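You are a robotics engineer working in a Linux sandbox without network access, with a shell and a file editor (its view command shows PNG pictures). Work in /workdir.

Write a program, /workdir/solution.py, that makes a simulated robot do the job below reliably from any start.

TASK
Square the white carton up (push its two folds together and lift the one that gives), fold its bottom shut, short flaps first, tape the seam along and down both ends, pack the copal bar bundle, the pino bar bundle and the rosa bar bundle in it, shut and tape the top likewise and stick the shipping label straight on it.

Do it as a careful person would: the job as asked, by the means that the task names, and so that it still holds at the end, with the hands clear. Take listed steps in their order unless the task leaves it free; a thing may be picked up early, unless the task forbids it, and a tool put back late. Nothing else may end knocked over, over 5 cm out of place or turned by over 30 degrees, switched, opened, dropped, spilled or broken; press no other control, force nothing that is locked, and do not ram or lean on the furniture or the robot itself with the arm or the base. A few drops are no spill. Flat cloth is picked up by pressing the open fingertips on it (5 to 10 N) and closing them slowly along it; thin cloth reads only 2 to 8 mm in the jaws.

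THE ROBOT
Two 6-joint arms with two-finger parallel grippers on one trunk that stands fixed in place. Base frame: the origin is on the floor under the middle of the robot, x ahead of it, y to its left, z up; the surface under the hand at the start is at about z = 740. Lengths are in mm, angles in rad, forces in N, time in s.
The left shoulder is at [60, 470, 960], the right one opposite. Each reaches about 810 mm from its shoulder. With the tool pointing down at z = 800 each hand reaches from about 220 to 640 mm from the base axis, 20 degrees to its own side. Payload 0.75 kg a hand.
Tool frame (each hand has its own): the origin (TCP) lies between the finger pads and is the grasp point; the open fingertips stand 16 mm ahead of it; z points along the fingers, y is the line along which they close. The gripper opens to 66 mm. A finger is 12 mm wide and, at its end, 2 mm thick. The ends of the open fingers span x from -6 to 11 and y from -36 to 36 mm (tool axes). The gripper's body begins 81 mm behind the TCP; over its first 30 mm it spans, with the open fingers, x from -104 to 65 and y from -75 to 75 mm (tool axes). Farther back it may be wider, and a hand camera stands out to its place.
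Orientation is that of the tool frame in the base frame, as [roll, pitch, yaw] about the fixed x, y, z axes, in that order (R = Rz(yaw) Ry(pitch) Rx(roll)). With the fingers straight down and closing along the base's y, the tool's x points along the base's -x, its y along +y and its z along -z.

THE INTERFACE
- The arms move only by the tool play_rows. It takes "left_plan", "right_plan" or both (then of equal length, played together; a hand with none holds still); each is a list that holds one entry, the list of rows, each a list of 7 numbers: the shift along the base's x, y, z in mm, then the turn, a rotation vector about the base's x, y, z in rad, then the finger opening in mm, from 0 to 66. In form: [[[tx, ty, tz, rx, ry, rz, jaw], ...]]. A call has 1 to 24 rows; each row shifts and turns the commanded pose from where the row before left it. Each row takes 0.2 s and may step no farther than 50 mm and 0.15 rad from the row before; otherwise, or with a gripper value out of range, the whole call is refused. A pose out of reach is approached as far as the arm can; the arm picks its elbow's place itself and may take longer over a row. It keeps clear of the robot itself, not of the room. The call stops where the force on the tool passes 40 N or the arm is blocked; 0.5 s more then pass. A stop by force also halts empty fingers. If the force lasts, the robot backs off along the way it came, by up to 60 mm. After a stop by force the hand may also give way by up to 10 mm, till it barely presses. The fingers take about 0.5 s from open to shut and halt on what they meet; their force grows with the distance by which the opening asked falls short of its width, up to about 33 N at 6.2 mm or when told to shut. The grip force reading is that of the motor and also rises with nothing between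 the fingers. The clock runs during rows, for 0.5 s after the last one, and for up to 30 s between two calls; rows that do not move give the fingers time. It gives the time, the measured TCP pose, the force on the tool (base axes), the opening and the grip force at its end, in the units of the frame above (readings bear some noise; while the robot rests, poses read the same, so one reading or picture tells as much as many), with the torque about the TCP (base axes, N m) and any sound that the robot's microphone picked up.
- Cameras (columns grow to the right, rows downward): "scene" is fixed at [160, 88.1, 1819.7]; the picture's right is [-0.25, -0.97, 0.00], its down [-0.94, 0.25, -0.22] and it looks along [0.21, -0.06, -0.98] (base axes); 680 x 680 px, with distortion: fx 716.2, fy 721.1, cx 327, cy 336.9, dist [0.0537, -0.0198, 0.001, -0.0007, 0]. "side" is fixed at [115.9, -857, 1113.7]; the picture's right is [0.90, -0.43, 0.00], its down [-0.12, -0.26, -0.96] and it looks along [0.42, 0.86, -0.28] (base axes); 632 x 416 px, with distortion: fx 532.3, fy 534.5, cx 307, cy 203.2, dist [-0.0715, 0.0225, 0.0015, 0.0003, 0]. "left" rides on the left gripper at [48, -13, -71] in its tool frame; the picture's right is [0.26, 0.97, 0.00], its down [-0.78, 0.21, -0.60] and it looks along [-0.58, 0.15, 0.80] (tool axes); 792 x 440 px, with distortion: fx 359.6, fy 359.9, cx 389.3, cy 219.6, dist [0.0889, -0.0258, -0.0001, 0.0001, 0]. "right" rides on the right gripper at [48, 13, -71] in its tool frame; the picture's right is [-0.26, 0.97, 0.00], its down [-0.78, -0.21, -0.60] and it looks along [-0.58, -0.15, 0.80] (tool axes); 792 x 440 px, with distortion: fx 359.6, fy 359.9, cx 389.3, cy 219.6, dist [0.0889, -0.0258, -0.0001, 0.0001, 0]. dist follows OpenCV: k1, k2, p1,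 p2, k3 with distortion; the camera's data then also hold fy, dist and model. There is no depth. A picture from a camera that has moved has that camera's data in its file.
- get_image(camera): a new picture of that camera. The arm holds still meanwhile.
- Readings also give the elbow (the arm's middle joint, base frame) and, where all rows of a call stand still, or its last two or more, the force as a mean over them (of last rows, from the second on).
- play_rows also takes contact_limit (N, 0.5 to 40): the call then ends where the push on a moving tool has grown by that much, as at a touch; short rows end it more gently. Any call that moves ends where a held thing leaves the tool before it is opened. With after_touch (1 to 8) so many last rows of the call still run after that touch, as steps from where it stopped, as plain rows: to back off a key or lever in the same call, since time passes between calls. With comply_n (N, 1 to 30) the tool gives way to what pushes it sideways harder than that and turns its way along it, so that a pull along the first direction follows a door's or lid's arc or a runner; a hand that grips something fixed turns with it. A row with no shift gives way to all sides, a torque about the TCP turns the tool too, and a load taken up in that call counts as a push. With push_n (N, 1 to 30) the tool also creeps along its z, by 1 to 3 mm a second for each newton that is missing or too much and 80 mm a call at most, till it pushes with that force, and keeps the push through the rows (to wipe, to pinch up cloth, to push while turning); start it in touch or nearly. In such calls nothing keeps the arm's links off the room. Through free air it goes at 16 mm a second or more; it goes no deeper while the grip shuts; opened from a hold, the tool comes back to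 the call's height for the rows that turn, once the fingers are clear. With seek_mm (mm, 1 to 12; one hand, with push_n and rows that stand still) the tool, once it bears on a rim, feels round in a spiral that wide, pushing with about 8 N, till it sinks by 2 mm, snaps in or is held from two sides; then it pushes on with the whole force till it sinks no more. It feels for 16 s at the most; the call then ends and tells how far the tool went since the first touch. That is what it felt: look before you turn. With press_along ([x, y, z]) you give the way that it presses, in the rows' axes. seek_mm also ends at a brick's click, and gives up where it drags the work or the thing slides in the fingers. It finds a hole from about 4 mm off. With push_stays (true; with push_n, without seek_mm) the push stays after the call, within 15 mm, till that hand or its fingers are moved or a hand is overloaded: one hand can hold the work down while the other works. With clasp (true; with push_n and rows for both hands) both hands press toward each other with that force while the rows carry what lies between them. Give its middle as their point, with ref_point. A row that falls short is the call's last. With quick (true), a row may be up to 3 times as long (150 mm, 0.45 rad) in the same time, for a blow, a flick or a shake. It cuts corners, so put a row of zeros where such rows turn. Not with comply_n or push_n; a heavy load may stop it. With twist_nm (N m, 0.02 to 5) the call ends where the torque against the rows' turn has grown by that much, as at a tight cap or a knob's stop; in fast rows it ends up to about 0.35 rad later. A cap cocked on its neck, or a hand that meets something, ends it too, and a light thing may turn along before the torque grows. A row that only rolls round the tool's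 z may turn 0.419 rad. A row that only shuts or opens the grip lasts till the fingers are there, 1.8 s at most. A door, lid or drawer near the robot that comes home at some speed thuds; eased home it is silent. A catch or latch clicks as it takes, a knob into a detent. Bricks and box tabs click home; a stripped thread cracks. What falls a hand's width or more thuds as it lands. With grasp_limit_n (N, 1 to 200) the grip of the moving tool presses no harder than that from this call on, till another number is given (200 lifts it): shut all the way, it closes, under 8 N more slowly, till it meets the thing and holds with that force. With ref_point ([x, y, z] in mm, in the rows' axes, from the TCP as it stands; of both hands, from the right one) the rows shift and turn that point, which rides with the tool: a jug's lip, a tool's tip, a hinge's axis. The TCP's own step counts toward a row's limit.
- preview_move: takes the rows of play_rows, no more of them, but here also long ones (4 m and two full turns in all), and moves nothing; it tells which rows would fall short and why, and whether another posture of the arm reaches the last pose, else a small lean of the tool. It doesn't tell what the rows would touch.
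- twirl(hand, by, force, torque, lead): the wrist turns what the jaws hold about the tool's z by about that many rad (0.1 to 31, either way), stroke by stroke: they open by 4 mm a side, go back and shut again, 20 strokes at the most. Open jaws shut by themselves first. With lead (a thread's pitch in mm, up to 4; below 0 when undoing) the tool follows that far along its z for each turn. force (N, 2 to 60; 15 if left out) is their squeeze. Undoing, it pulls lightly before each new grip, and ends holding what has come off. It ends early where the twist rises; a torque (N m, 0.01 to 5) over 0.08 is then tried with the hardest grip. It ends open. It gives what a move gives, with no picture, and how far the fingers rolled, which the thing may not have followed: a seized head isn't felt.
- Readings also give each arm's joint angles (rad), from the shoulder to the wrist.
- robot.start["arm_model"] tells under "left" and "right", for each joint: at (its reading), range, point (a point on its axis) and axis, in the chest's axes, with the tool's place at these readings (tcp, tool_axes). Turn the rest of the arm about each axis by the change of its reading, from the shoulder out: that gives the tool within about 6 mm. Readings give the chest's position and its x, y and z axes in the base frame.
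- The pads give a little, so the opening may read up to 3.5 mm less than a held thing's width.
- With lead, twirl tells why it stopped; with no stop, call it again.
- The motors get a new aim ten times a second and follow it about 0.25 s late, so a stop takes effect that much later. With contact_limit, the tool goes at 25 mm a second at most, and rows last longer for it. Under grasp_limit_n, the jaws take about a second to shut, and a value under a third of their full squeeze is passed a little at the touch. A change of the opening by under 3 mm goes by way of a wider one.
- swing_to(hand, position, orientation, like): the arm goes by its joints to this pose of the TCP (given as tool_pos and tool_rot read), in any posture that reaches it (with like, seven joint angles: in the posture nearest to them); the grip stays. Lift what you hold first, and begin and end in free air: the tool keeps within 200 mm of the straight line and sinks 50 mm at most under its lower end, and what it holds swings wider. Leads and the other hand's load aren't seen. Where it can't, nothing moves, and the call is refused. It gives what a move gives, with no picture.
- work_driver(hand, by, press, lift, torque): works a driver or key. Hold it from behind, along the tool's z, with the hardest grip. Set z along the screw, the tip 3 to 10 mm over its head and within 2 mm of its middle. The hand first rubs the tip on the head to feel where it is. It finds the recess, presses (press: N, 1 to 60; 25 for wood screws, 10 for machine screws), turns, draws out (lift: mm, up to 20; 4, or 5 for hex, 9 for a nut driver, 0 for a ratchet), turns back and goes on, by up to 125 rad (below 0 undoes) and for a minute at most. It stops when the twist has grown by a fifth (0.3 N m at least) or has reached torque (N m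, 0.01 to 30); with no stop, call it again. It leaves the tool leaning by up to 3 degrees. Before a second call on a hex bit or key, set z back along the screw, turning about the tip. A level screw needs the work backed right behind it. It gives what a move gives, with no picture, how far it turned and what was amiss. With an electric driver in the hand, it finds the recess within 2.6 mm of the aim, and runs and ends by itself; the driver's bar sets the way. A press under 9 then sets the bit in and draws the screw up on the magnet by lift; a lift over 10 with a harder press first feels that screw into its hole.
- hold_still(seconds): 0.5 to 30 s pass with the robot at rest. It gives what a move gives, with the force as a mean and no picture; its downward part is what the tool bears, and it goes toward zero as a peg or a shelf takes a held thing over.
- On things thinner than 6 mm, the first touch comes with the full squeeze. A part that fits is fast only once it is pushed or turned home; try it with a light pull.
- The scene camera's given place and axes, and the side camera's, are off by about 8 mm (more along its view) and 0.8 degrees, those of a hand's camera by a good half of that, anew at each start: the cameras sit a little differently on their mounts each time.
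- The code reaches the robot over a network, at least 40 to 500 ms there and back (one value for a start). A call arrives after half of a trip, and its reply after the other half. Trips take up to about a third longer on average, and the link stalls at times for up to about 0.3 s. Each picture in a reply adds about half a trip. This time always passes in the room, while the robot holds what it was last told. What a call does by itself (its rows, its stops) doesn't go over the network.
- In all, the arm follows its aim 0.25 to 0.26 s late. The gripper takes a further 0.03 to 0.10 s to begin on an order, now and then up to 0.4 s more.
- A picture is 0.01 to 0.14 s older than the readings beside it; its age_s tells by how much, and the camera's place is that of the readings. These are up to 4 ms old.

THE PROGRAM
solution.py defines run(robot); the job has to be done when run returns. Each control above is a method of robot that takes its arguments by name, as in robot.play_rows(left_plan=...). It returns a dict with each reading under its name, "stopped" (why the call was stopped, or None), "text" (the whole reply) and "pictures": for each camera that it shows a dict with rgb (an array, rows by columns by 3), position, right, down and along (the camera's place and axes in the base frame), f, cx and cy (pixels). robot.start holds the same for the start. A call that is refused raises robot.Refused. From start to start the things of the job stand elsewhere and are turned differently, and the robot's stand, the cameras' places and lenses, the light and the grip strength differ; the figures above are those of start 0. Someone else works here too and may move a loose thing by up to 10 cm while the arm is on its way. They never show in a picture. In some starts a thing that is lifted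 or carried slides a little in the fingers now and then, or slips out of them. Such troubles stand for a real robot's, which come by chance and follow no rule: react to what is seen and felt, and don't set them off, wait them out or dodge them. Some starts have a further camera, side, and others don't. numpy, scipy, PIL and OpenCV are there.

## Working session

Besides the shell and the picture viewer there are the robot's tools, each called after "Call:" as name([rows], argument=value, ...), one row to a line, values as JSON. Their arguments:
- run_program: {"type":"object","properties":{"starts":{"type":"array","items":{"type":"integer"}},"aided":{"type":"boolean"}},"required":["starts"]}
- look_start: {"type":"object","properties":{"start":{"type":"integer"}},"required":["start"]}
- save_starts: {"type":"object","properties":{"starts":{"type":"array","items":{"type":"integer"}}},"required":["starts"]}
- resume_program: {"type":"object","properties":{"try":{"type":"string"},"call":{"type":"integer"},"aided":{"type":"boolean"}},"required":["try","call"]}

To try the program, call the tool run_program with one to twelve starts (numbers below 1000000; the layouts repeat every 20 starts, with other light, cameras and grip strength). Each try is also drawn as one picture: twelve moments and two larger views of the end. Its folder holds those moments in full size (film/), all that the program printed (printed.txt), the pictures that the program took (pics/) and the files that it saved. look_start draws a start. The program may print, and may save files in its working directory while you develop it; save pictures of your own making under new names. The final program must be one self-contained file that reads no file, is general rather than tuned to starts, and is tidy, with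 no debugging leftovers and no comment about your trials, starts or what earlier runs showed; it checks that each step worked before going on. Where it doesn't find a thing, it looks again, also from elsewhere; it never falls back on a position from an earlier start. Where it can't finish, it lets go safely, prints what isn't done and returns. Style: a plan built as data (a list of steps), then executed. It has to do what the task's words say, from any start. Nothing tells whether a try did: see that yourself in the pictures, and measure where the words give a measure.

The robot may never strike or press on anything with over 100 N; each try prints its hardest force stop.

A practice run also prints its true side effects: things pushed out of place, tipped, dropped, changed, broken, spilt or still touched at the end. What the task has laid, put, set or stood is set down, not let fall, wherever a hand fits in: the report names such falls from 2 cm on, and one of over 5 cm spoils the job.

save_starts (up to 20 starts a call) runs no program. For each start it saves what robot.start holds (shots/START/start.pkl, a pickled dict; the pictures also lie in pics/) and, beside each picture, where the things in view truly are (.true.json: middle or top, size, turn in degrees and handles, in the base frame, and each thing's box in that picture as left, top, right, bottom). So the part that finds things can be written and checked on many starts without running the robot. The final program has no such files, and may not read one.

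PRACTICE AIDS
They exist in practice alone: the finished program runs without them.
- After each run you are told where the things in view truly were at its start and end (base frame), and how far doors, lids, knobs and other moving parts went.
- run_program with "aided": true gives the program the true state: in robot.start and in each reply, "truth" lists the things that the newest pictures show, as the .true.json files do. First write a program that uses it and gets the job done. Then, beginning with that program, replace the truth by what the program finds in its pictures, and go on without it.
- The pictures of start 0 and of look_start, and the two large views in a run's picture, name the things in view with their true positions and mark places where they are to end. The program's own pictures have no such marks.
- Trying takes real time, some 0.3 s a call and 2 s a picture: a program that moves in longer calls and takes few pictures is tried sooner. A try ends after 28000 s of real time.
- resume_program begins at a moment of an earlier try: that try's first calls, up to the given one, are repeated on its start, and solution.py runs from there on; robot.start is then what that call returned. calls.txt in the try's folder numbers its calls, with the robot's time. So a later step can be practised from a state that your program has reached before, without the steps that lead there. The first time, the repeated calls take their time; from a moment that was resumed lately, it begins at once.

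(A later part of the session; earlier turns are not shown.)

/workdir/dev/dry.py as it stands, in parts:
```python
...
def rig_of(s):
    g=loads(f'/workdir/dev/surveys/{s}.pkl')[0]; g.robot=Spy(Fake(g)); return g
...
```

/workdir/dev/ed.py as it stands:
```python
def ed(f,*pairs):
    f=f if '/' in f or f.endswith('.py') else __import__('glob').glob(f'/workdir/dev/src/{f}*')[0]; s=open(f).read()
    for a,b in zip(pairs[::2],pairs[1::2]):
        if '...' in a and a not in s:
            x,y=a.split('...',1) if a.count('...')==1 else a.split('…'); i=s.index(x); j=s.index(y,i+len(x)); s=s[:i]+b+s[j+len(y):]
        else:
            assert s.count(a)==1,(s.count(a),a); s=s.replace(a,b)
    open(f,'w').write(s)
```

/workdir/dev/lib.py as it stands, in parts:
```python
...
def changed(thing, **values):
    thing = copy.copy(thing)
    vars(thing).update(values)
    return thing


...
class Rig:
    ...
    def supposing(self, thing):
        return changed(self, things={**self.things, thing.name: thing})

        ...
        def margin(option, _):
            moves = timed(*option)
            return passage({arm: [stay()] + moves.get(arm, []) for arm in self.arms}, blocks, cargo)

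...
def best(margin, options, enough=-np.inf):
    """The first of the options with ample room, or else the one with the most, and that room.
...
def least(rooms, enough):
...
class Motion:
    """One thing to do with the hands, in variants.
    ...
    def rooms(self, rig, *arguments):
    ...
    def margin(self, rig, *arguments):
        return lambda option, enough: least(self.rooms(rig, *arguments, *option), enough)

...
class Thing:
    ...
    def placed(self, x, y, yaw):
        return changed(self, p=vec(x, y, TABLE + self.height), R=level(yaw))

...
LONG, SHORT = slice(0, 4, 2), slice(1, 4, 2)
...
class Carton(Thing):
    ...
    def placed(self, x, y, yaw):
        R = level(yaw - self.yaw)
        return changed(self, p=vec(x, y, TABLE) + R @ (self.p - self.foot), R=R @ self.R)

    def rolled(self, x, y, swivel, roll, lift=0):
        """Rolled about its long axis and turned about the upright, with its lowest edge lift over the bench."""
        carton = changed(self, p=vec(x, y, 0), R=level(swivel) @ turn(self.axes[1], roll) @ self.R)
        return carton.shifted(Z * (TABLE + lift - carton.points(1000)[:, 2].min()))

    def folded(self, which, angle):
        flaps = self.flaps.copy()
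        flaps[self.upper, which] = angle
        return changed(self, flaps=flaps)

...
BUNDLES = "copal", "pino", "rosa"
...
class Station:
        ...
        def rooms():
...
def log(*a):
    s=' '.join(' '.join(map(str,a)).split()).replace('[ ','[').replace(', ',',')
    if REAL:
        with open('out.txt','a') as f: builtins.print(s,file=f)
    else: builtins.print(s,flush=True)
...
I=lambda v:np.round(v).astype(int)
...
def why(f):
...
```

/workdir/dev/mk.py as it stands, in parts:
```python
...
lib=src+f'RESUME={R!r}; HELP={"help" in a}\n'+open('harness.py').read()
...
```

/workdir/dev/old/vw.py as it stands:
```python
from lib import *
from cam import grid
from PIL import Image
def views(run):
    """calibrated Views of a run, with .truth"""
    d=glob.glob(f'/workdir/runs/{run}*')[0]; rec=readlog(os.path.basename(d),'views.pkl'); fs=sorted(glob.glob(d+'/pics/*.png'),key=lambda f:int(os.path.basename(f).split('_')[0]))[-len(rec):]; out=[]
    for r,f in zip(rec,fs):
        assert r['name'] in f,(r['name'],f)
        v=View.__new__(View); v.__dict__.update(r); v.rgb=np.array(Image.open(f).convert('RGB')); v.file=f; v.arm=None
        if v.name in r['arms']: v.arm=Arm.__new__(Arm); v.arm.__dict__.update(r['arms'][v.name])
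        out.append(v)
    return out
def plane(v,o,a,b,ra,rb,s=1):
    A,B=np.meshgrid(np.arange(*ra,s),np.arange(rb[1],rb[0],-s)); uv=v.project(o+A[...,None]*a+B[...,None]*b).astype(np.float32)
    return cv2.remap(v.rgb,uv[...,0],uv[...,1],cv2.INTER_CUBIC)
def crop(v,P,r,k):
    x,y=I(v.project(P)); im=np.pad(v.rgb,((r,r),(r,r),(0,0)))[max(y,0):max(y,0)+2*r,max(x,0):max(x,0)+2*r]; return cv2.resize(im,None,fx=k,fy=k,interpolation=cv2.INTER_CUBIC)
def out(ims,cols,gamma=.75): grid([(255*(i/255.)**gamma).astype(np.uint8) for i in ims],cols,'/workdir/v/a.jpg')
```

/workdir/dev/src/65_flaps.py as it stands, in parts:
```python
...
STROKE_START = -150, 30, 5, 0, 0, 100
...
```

```bash
cd /workdir/dev; export OMP_NUM_THREADS=1; sed -n 1,60p vw.py | cut -c1-260; ./vw.py 070_51 233 237 070_51 300 304 070_51 533 537 070_51 665 669 c=right,side r=130 s=380 cols=4
```

```text
#!/usr/bin/env python3
# vw.py RUN_start n0 n1 [size] [thing] [o=overlay believed|t=true] [r=radius]  -> v/a.jpg ; crops about the thing
import os; os.environ['OMP_NUM_THREADS']='1'
import lib; from lib import *
from PIL import Image; import sys, cam
def rundir(r): return glob.glob('/workdir/runs/'+(r.replace('_','_start') if 'start' not in r else r)+'*')[0] if not os.path.isdir('/workdir/runs/'+r.replace('_','_start')) else '/workdir/runs/'+r.replace('_','_start')
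def views(r,n0=0,n1=9999,dev=False):
    d=rundir(r); rec=loads(d+'/views.pkl'); fs=[f for f in sorted(glob.glob(d+'/pics/*.png'),key=lambda f:int(os.path.basename(f).split('_')[0]))][-len(rec):]
    g=loads(d+'/marks.pkl')[-1]['rig']; out=[]
    for x,f in zip(rec,fs):
        v=x['view']
        if n0<=v.n<=n1:
            assert v.name in f,(v.name,f)
            v.rgb=np.array(Image.open(f).convert('RGB')); v.truth,v.things,v.shift,v.file=x['truth'],x['things'],x['shift'],f
            v.true=lambda name,v=v:true_thing(v.truth,name,v.shift)
            x['view']=None
            yield v.develop(g.whites[v.name]) if dev else v
def crop(v,p,r=170,size=400,things=(),pts=(),tag=''):
    c=v.project(vec(p)); k=size/(2*r*v.K[0,0]/norm(p-v.p)); M=vec([k,0,size/2-k*c[0]],[0,k,size/2-k*c[1]])
    im=cv2.warpAffine(v.rgb,M,(size,size),flags=cv2.INTER_CUBIC); f=lambda P:np.rint(v.project(P)@M[:,:2].T+M[:,2]).astype(int)
    for th,col in zip(things,((0,255,0),(255,0,255))):
        for b in th.blocks():
            o=vec(b.outline((v.p-b.p)@b.R))
            for q in f(b.p+o[:,:3]@b.R.T) if len(o) else (): cv2.circle(im,tuple(map(int,q)),0,col,-1)
    for P,col in pts: cv2.circle(im,tuple(map(int,f(vec(P)))),2,col,-1)
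    cv2.putText(im,f'{tag} {v.n} {v.name}',(4,14),0,0.45,(255,255,0),1); return im
def sheet(ims,cols=4): cam.grid(ims,cols,'/workdir/v/a.jpg')
if __name__=='__main__':
    a=sys.argv[1:]; opt=dict(x.split('=') for x in a if '=' in x); a=[x for x in a if '=' not in x]; ims=[]; name=opt.get('n','carton')
    for r,n0,n1 in zip(a[::3],a[1::3],a[2::3]):
        for v in views(r,int(n0),int(n1)):
            if v.name in opt.get('c',v.name):
                t=v.true(name) or v.things[name]
                ims.append(crop(v,t.p+Z*float(opt.get('z',30)),float(opt.get('r',170)),int(opt.get('s',380)),[dict(t=t,b=v.things[name])[k] for k in opt.get('o','')],tag=r))
    sheet(ims,int(opt.get('cols',4)))
```

View /workdir/v/a.jpg

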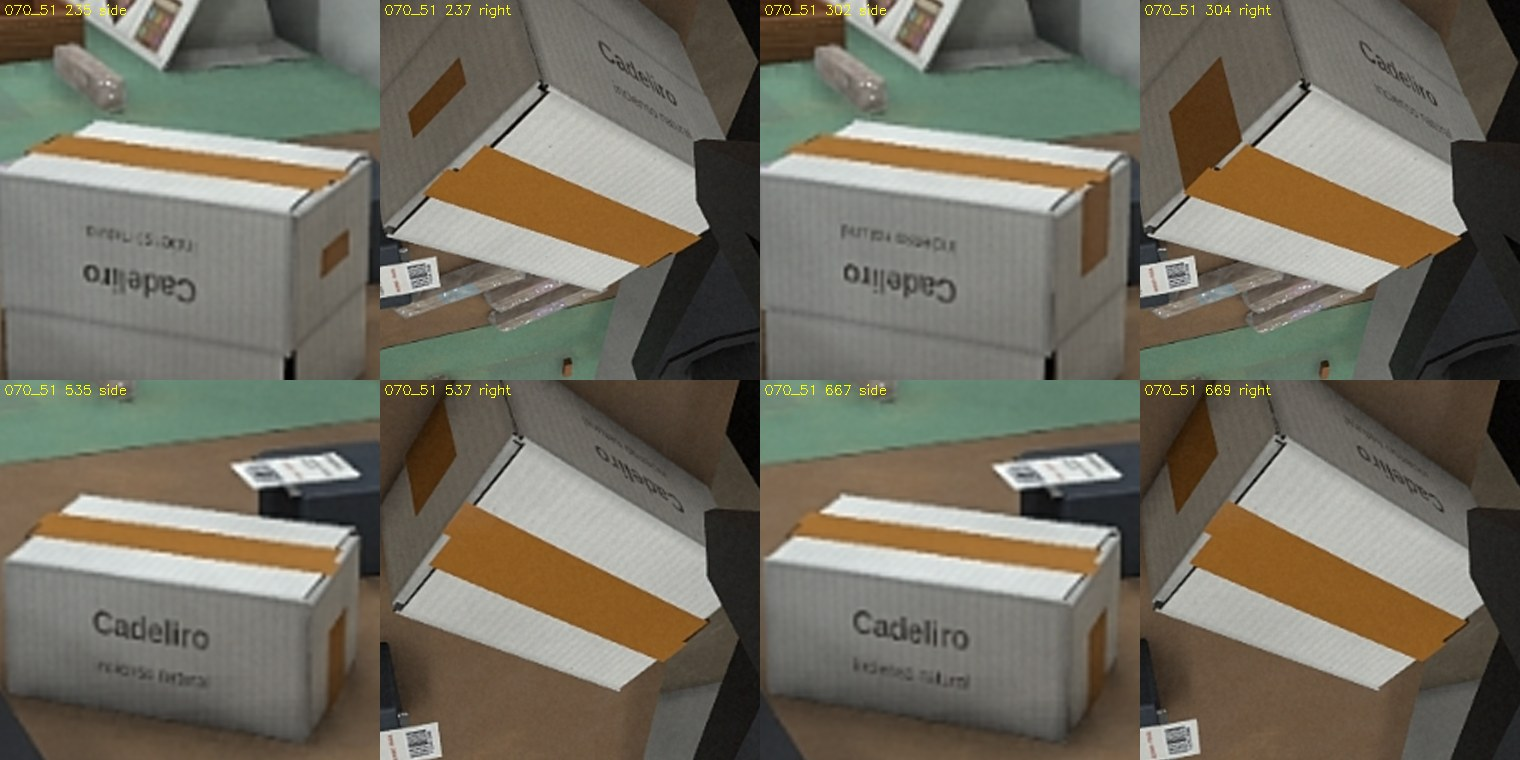

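```bash
cd /workdir/dev; export OMP_NUM_THREADS=1; cat tw.py tx.py | cut -c1-330; python3 tx.py 070 | cut -c1-220
```

```text
# tw.py RUN_start n0 n1 ... : gun + box through calls
from vw import *
a=sys.argv[1:]
for r,n0,n1 in zip(a[::3],a[1::3],a[2::3]):
    d=rundir(r); g=loads(d+'/marks.pkl')[-1]['rig']; log('*',r); c0=None
    for e in loads(d+'/log.pkl'):
        if int(n0)<=e['n']<=int(n1) and e['control']=='play_rows':
            g.left,g.right=g.arms=e['arms']; g.robot=Spy.__new__(Spy); g.robot.truth=e['truth']; c=g.true('carton'); foot,u,n=c.axes; h=gun_truth(g); R=g.right; L=g.left
            G=Gun('gun').held(R.tip,R.pose[1],h); F=vec(-u,n,Z); o=foot+Z*(c.rim+2); c0=c0 or c; t=e['truth']['red tape gun']
            log(e['n'],'LR'['right_plan' in e['args']],'rol',I(F@(G.nose-o)),f'lean{np.degrees(np.arcsin(G.R[:,0]@u)):.0f} ax',I(np.degrees(F@G.R[:,2])[[0,2]]),'F',I(F@R.force),f'w{R.width:.1f}',gstr(h),'herr',I(F@(R.pose[0]-R.goal[0])),I(F@np.degrees(rotvec(R.pose[1]@R.goal[1].T))),'box',I(F@(c.foot-c0.foot))[:2],f'{wrap(c.yaw-
# tx.py RUN..: true hold after lowering at the wall and after sticking
from vw import *
import re
for d in sorted(sum((glob.glob(f'/workdir/runs/{r}*') for r in sys.argv[1:]),[])):
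    txt=open(d+'/out.txt').read(); L=None; g=loads(d+'/marks.pkl')[-1]['rig']
    for m in re.finditer(r'grip gun #(\d+)',txt):
        L=L or loads(d+'/log.pkl'); s=''
        for e in [e for e in L if e['n']>int(m[1]) and 'right_plan' in e['args']][:2]:
            g.left,g.right=g.arms=e['arms']; g.robot=Spy.__new__(Spy); g.robot.truth=e['truth']; c=g.true('carton'); foot,u,n=c.axes; h=gun_truth(g); R=g.right
            G=Gun('gun').held(R.tip,R.pose[1],h); F=vec(-u,n,Z); o=foot+Z*(c.rim+2)
            s+=f" | {gstr(h)} w{R.width} {I(F@(G.nose-o))} ax{I(np.degrees(F@G.R[:,2])[[0,2]])}"+'~'*e['heard'].count('rip')
        log(d[-11:-8]+d[-3:].replace('t','_'),m[1],s)
070_48 220 | [41 -1 -21]/49.0/-1.1/t-1 w21.6 [-138 1 -51] ax[1 1] | [40 0 -20]/48.8/-4.2/t-0 w22.1 [-122 1 -32] ax[0 0]~~
070_48 451 | [41 -1 -19]/49.5/-1.1/t0 w21.6 [-139 2 -50] ax[2 1] | [41 -1 -19]/49.3/-3.0/t-0 w21.8 [-123 4 -15] ax[0 -1]~~
070_50 206 | [46 -1 -16]/49.2/-0.4/t0 w21.6 [-140 2 -49] ax[1 -2] | [45 -1 -16]/48.5/-2.6/t-0 w21.8 [-123 0 -19] ax[0 -3]~~
070_51 210 | [48 -2 -17]/48.2/-0.3/t0 w21.8 [-141 2 -50] ax[0 0] | [47 -3 -17]/47.8/-4.5/t-0 w22.6 [-123 1 -26] ax[-1 -1]~
070_51 277 | [50 -2 -15]/49.3/-0.5/t0 w21.8 [-142 4 -47] ax[0 0] | [48 -2 -16]/48.6/-5.2/t-0 w22.7 [-122 3 -24] ax[-1 -1]~
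070_51 510 | [50 -2 -17]/48.1/-0.2/t-0 w21.8 [-138 4 -46] ax[0 0] | [49 -2 -18]/47.3/-5.0/t-2 w22.7 [-121 3 -21] ax[-3 -2]~
070_51 576 | [49 -3 -16]/48.5/-0.5/t0 w21.8 [-141 0 -51] ax[0 1] | [48 -3 -17]/47.7/-6.1/t-1 w22.9 [-122 3 -25] ax[-3 -1]~~
070_51 642 | [50 -2 -16]/48.6/-0.8/t-0 w21.8 [-143 3 -50] ax[0 -1] | [49 -3 -17]/48.1/-5.8/t-1 w22.8 [-123 4 -25] ax[-3 -3]~~
070_61 162 | [52 -2 -19]/47.5/-0.9/t-0 w21.8 [-141 4 -47] ax[2 1] | [51 -2 -20]/47.5/-2.4/t-1 w21.8 [-122 4 -15] ax[1 -1]~~
070_64 212 | [44 0 -15]/50.1/-1.0/t-0 w21.8 [-137 4 -50] ax[1 2] | [44 0 -15]/50.5/-3.3/t-0 w22.1 [-122 5 -23] ax[0 0]~~
070_64 454 | [46 0 -17]/49.2/-0.5/t0 w21.8 [-134 6 -47] ax[1 0] | [45 0 -17]/48.7/-3.3/t-1 w22.2 [-121 4 -21] ax[-1 -2]~~~
```

```bash
cd /workdir/dev; export OMP_NUM_THREADS=1; python3 - <<'E'
from ed import ed
ed('65','''STROKE = ((STROKE_START, (-136, -48, -52, 0, 0, 100)),...(-93, 18, -18, 2, 0, 30),
''','''STROKE = ((STROKE_START, (-136, -47, -54, 0, 0, 100)),
          ((-115, -47, -55, 8, 0, 30), (-116, -30, -64, 7, 2, 25), (-117, -12, -69, 6, 2, 25)),
          ((-117, 9, -67, 5, 2, 25), (-111, 20, -48, 4, 2, 30), (-101, 21, -28, 3, 1, 30), (-93, 18, -18, 2, 0, 30),
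''','''@Motion("tape the seam", (0, 3, -3, 5, -5), (-60, -45), (48, 40))
def taping(rig, cant, swivel, tilt):''','''@Motion("tape the seam", (0, 3, -3, 5, -5), (-60, -45), (48, 40))
def taping(rig, cant, swivel, tilt):''')
E
./mk.py; cat > pl.py <<'E'
# pl.py layouts : margins of top taping by place
from dry import *
def pl(s,places):
    g=rig_of(s); lib.log=lambda *a:None
    for k in BUNDLES: g.things.pop(k)
    c=changed(g.carton,opened=89).rolled(0,0,180,-90); c=c.rolled(0,0,0,180)
    log(s,I(g.things['leaflet'].place),I(g.things['gun'].place),g.bench_front)
    for place in places:
        h=g.supposing(c.folded(LONG,-48).placed(*place)); O=[]
        for m in (short_folding,long_folding,taping):
            o,_=best(m.margin(h),m.options); O.append(why(lambda:least(m.rooms(h,*o),-np.inf)))
        log(s,place,*O)
if __name__=='__main__':
  for s in sys.argv[2:]: pl(int(s),eval(sys.argv[1]))
E
python3 pl.py "[(x,y,a) for x,y in ((355,-150),(335,-175),(335,-200),(315,-190)) for a in (-40,-46,-52,-58,-64)]" 30; python3 - <<'E'
from dry import *
log([(s,I(rig_of(s).things['leaflet'].place)) for s in range(20,40)])
E
```

```text
23 07:30
30 [618 -177 1] [307 -504 -5] 188.0
30 (355,-150,-40) m14 m15 m-12 thing
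30 (355,-150,-46) m14 m15 m-12 thing
30 (355,-150,-52) m14 m21 m-12 thing
30 (355,-150,-58) m14 m15 m-39 r.reach[89]
30 (355,-150,-64) m14 m-12 l.reach[0] m-69 r.reach[89]
30 (335,-175,-40) m14 m15 m-14 thing
30 (335,-175,-46) m14 m15 m-12 thing
30 (335,-175,-52) m14 m13 m-1 thing
30 (335,-175,-58) m14 m-5 r.reach[1] m-25 r.reach[89]q2=1.3
30 (335,-175,-64) m14 m-20 r.reach[1] m-45 r.reach[89]
30 (335,-200,-40) m-6 l.reach[13] m13 m-14 thing
30 (335,-200,-46) m2 l.reach[13] m21 m-11 thing
30 (335,-200,-52) m8 l.reach[13] m13 m14
30 (335,-200,-58) m11 m-5 l.reach[0] m11
30 (335,-200,-64) m14 m-32 l.reach[0] m-31 r.reach[99]q2=1.3
30 (315,-190,-40) m9 l.reach[13] m10 m-48 thing
30 (315,-190,-46) m14 m-5 r.reach[1] m-31 thing
30 (315,-190,-52) m14 m-24 r.reach[1] m-10 thing
30 (315,-190,-58) m14 m-39 r.reach[1] m-2 r.reach[89]
30 (315,-190,-64) m14 m-48 r.reach[1] m-37 r.reach[99]q2=1.3
[(20,array([732,-222,1])),(21,array([667,-136,-4])),(22,array([682,-151,-1])),(23,array([669,-207,-2])),(24,array([638,-126,4])),(25,array([761,-322,-3])),(26,array([675,-163,-1])),(27,array([697,-206,-8])),(28,array([762,-218,1])),(29,array([686,-253,-1])),(30,array([618,-177,1])),(31,array([743,-245,0])),(32,array([740,-333,1])),(33,array([736,-242,0])),(34,array([683,-248,0])),(35,array([692,-165,6])),(36,array([688,-224,-4])),(37,array([718,-87,-3])),(38,array([673,-176,0])),(39,array([648,-195,2]))]
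```

```bash
cd /workdir/dev; export OMP_NUM_THREADS=1; python3 - <<'E'
from ed import ed
ed('70','-36, 36, -60, -90)','-36, 36, -52, -70, -90)')
E
./mk.py; python3 tw.py 070_56 198 212 070_61 146 157| cut -c1-130; grep -h -i "slip\|left the tool\|not in the hand" ../runs/06[4-9]*/out.txt ../runs/070*/out.txt | cut -c1-90 | sort | uniq -c;  grep -l -i "left the tool" ../runs/06[0-9]*/out.txt ../runs/070*/out.txt | cut -c9-20 | xargs; grep -B3 -A3 "left the tool\|not in the hand" ../runs/068_start56/out.txt | cut -c1-200
```

```text
23 07:30
* 070_56
200 R rol [-434 -170 -109] lean36 ax [7 56] F [2 -2 0] w50.0 [95 154 202]/-0.0/83.4/t0 herr [117 105 103] [-4 -12 97] box [0 0] 0 
201 R rol [-435 -168 -136] lean36 ax [0 57] F [3 -1 0] w50.0 [40 -2 93]/0.2/-1.0/t0 herr [-1 0 0] [0 0 0] box [0 0] 0 o89 L [36 -6
206 R rol [-436 -168 -136] lean36 ax [0 57] F [-3 1 0] w50.0 [40 -2 94]/0.2/-1.6/t0 herr [-3 0 0] [0 0 0] box [0 0] -0 o89 L [36 -
207 R rol [-436 -168 -136] lean36 ax [0 57] F [-1 0 1] w50.0 [38 0 -16]/0.1/-1.4/t-0 herr [0 -1 0] [0 0 0] box [0 0] -0 o89 L [36 
208 R rol [-437 -169 -136] lean37 ax [0 57] F [-1 -1 5] w21.8 [38 -1 -16]/0.0/-0.8/t-0 herr [0 -1 -1] [0 0 0] box [0 0] -0 o89 L [
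209 R rol [-439 -167 -89] lean22 ax [-29 35] F [-1 -1 -5] w21.8 [46 -2 -17]/51.6/-0.7/t2 herr [0 0 -1] [0 0 0] box [0 0] -0 o89 L 
210 R rol [-395 -223 -27] lean21 ax [-29 35] F [-3 1 -3] w21.6 [46 -2 -16]/51.3/-0.9/t2 herr [0 -1 -5] [0 0 1] box [0 0] -0 o89 L 
211 R rol [-404 -184 6] lean22 ax [8 34] F [1 0 0] w0.0 [92 20 133]/62.3/27.7/t46 herr [0 0 0] [0 0 0] box [0 0] -0 o89 L [36 -6 7
212 L rol [-403 -182 6] lean22 ax [8 34] F [-1 0 0] w0.0 [92 20 132]/62.1/27.9/t46 herr [0 -1 0] [0 0 0] box [-1 -2] 0 o87 L [52 7
* 070_61
146 R rol [-431 -154 -136] lean61 ax [0 57] F [3 -2 0] w50.0 [39 0 93]/0.0/-0.7/t0 herr [0 -1 0] [0 0 0] box [0 0] 0 o89 L [35 -3 
151 R rol [-431 -155 -136] lean61 ax [0 57] F [2 -1 1] w50.0 [42 -1 93]/0.4/-0.9/t-0 herr [-1 0 1] [0 0 0] box [0 0] 0 o89 L [35 -
152 R rol [-430 -155 -136] lean61 ax [0 57] F [-1 0 1] w50.0 [40 -1 -19]/0.1/-1.4/t0 herr [1 -1 0] [0 0 -1] box [0 0] 0 o89 L [35 
153 R rol [-431 -154 -137] lean60 ax [0 57] F [-2 1 7] w21.8 [38 1 -20]/0.0/-2.0/t0 herr [2 -2 -2] [0 0 0] box [0 0] 0 o89 L [35 -
154 R rol [-448 -146 -75] lean35 ax [-37 38] F [0 1 -6] w21.8 [46 0 -24]/47.8/-1.3/t-1 herr [0 -3 1] [0 0 0] box [0 0] 0 o89 L [35
155 R rol [-387 -182 -10] lean36 ax [-37 38] F [-3 1 -4] w21.8 [46 1 -24]/47.9/-1.2/t-0 herr [1 -3 -1] [0 0 0] box [0 0] 0 o89 L [
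156 R rol [-154 -14 34] lean6 ax [2 3] F [0 -3 -5] w21.8 [49 -4 -20]/47.9/-1.2/t1 herr [1 0 -2] [0 1 0] box [0 0] 0 o89 L [35 -3 5
157 L rol [-150 -13 35] lean5 ax [2 3] F [1 -2 -5] w21.8 [48 -4 -20]/47.7/-0.7/t1 herr [2 1 -2] [0 1 0] box [0 0] 0 o89 L [35 -3 5
      1 !! Could not fold the long bottom flaps: a move was cut short (stopped in row 4 (left hand
      1 !! Could not fold the long bottom flaps: a move was cut short (stopped in row 5 (left hand
      1 !! Could not lay the copal bundle aside: a move was cut short (stopped in row 4 (left hand
      1 !! Could not lay the copal bundle aside: a move was cut short (stopped in row 8 (left hand
      1 !! Could not lay the copal bundle aside: the copal bundle is not in the hand.
      1 !! Could not lay the pino bundle aside: the pino bundle is not in the hand.
      1 !! Could not lay the rosa bundle aside: the rosa bundle is not in the hand.
      1 !! Could not pack the rosa bundle: the rosa bundle is not in the hand.
      2 !! Could not square the carton: the finger slips over the fold.
      1 !! Could not take the tape gun for the bottom: a move was cut short (stopped in row 8 (rig
      1 !! Could not take the tape gun for the top: a move was cut short (stopped in row 16 (right
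      1 !! Could not take the tape gun for the top: a move was cut short (stopped in row 8 (right 
      1 !! Could not tape the bottom: a move was cut short (stopped in row 21 (right hand): the he
060_start41/ 064_start41/ 064_start43/ 066_start56/ 067_start49/ 067_start56/ 068_start56/ 070_start56/
=26 take_gun #431 850s [355 -131 -48] k90 z50 o89 f[90 92 90 90]
see gun #437 [332 -581 10] s[8] moved[0 0 0] err[-2 0 1 -1]
#441 play_rows | l [326 -105 845] F[-1 4 7] w54 | r [441 -561 958] F[0 0 1] w0
!! Could not take the tape gun for the top: a move was cut short (stopped in row 16 (right hand): the held thing left the tool; the commanded pose is now the measured one).
see carton #453 [357 -131 -48] k90 z51 o89 f[52 91 50 88] s[7,8,8] moved[0 0 0] err[1 1 1 0 0 -1 0 -2 -1]
=25 fold_long_flaps #453 897s [356 -132 -48] k90 z50 o89 f[53 92 52 89]
see carton #464 [357 -131 -48] k89 z50 o89 f[91 90 90 90] s[8] moved[1 0 -1] err[1 1 0 -1 0 0 -2 0 0]
--
see gun #470 [321 -625 6] s[3,7] moved[-11 -45 -4] err[-2 1 0 0]
see gun #475 [321 -625 6] s[8] moved[0 1 0] err[-2 2 1 0]
#479 play_rows | l [326 -105 844] F[-1 4 7] w54 | r [382 -623 847] F[0 0 1] w0
!! Could not take the tape gun for the top: a move was cut short (stopped in row 8 (right hand): the held thing left the tool; the commanded pose is now the measured one).
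see carton #491 [356 -131 -48] k90 z51 o89 f[52 92 50 88] s[7,8,8] moved[-1 -1 0] err[1 1 1 0 0 -1 0 -2 -1]
!! Not done: take the tape gun for the top; tape the top; lay the tape gun back after the top; check the tape on the top; place the carton to label it; stick the label on.
END [356 -132 -48] k90 z50 o89 f[53 92 52 89] low [90 90 90 90] copal[-6 -46 8]/-0/0 pino[-5 47 8]/1/0 rosa[-3 0 8]/-0/0 label[-41 294 75]/32/0
```

```bash
cd /workdir/dev; export OMP_NUM_THREADS=1; python3 dry.py 30 23 | cut -c1-600; ./mk.py help tries=3
```

```text
*23 sim723 cpu65 3:lay [500 275 0] m12 0s | 4:lay [480 350 0] m14 0s | 5:work [395 -136 -84] m11 1s | 7:work [337 -168 -40] m10 6s | 8:work [337 -168 -40] m10 6s | 15:work [350 -110 -62] m12 0s | 16:work [365 -64 -62] m9 2s | 23:work [337 -186 -52] m9 44s
*30 sim708 cpu157 4:lay [320 365 0] m22 0s | 5:work [377 -118 -84] m7 4s | 7:work [319 -168 -46] m6 30s | 8:work [319 -168 -46] m6 32s | 15:work [350 -110 -62] m12 0s | 16:work [365 -64 -68] m9 2s | 23:work [337 -186 -52] m-0 41s | 23:work [337 -186 -52] m-0 41s | 27:plan tape the seam (-5,-60,48) m1 thing
23 07:33
```

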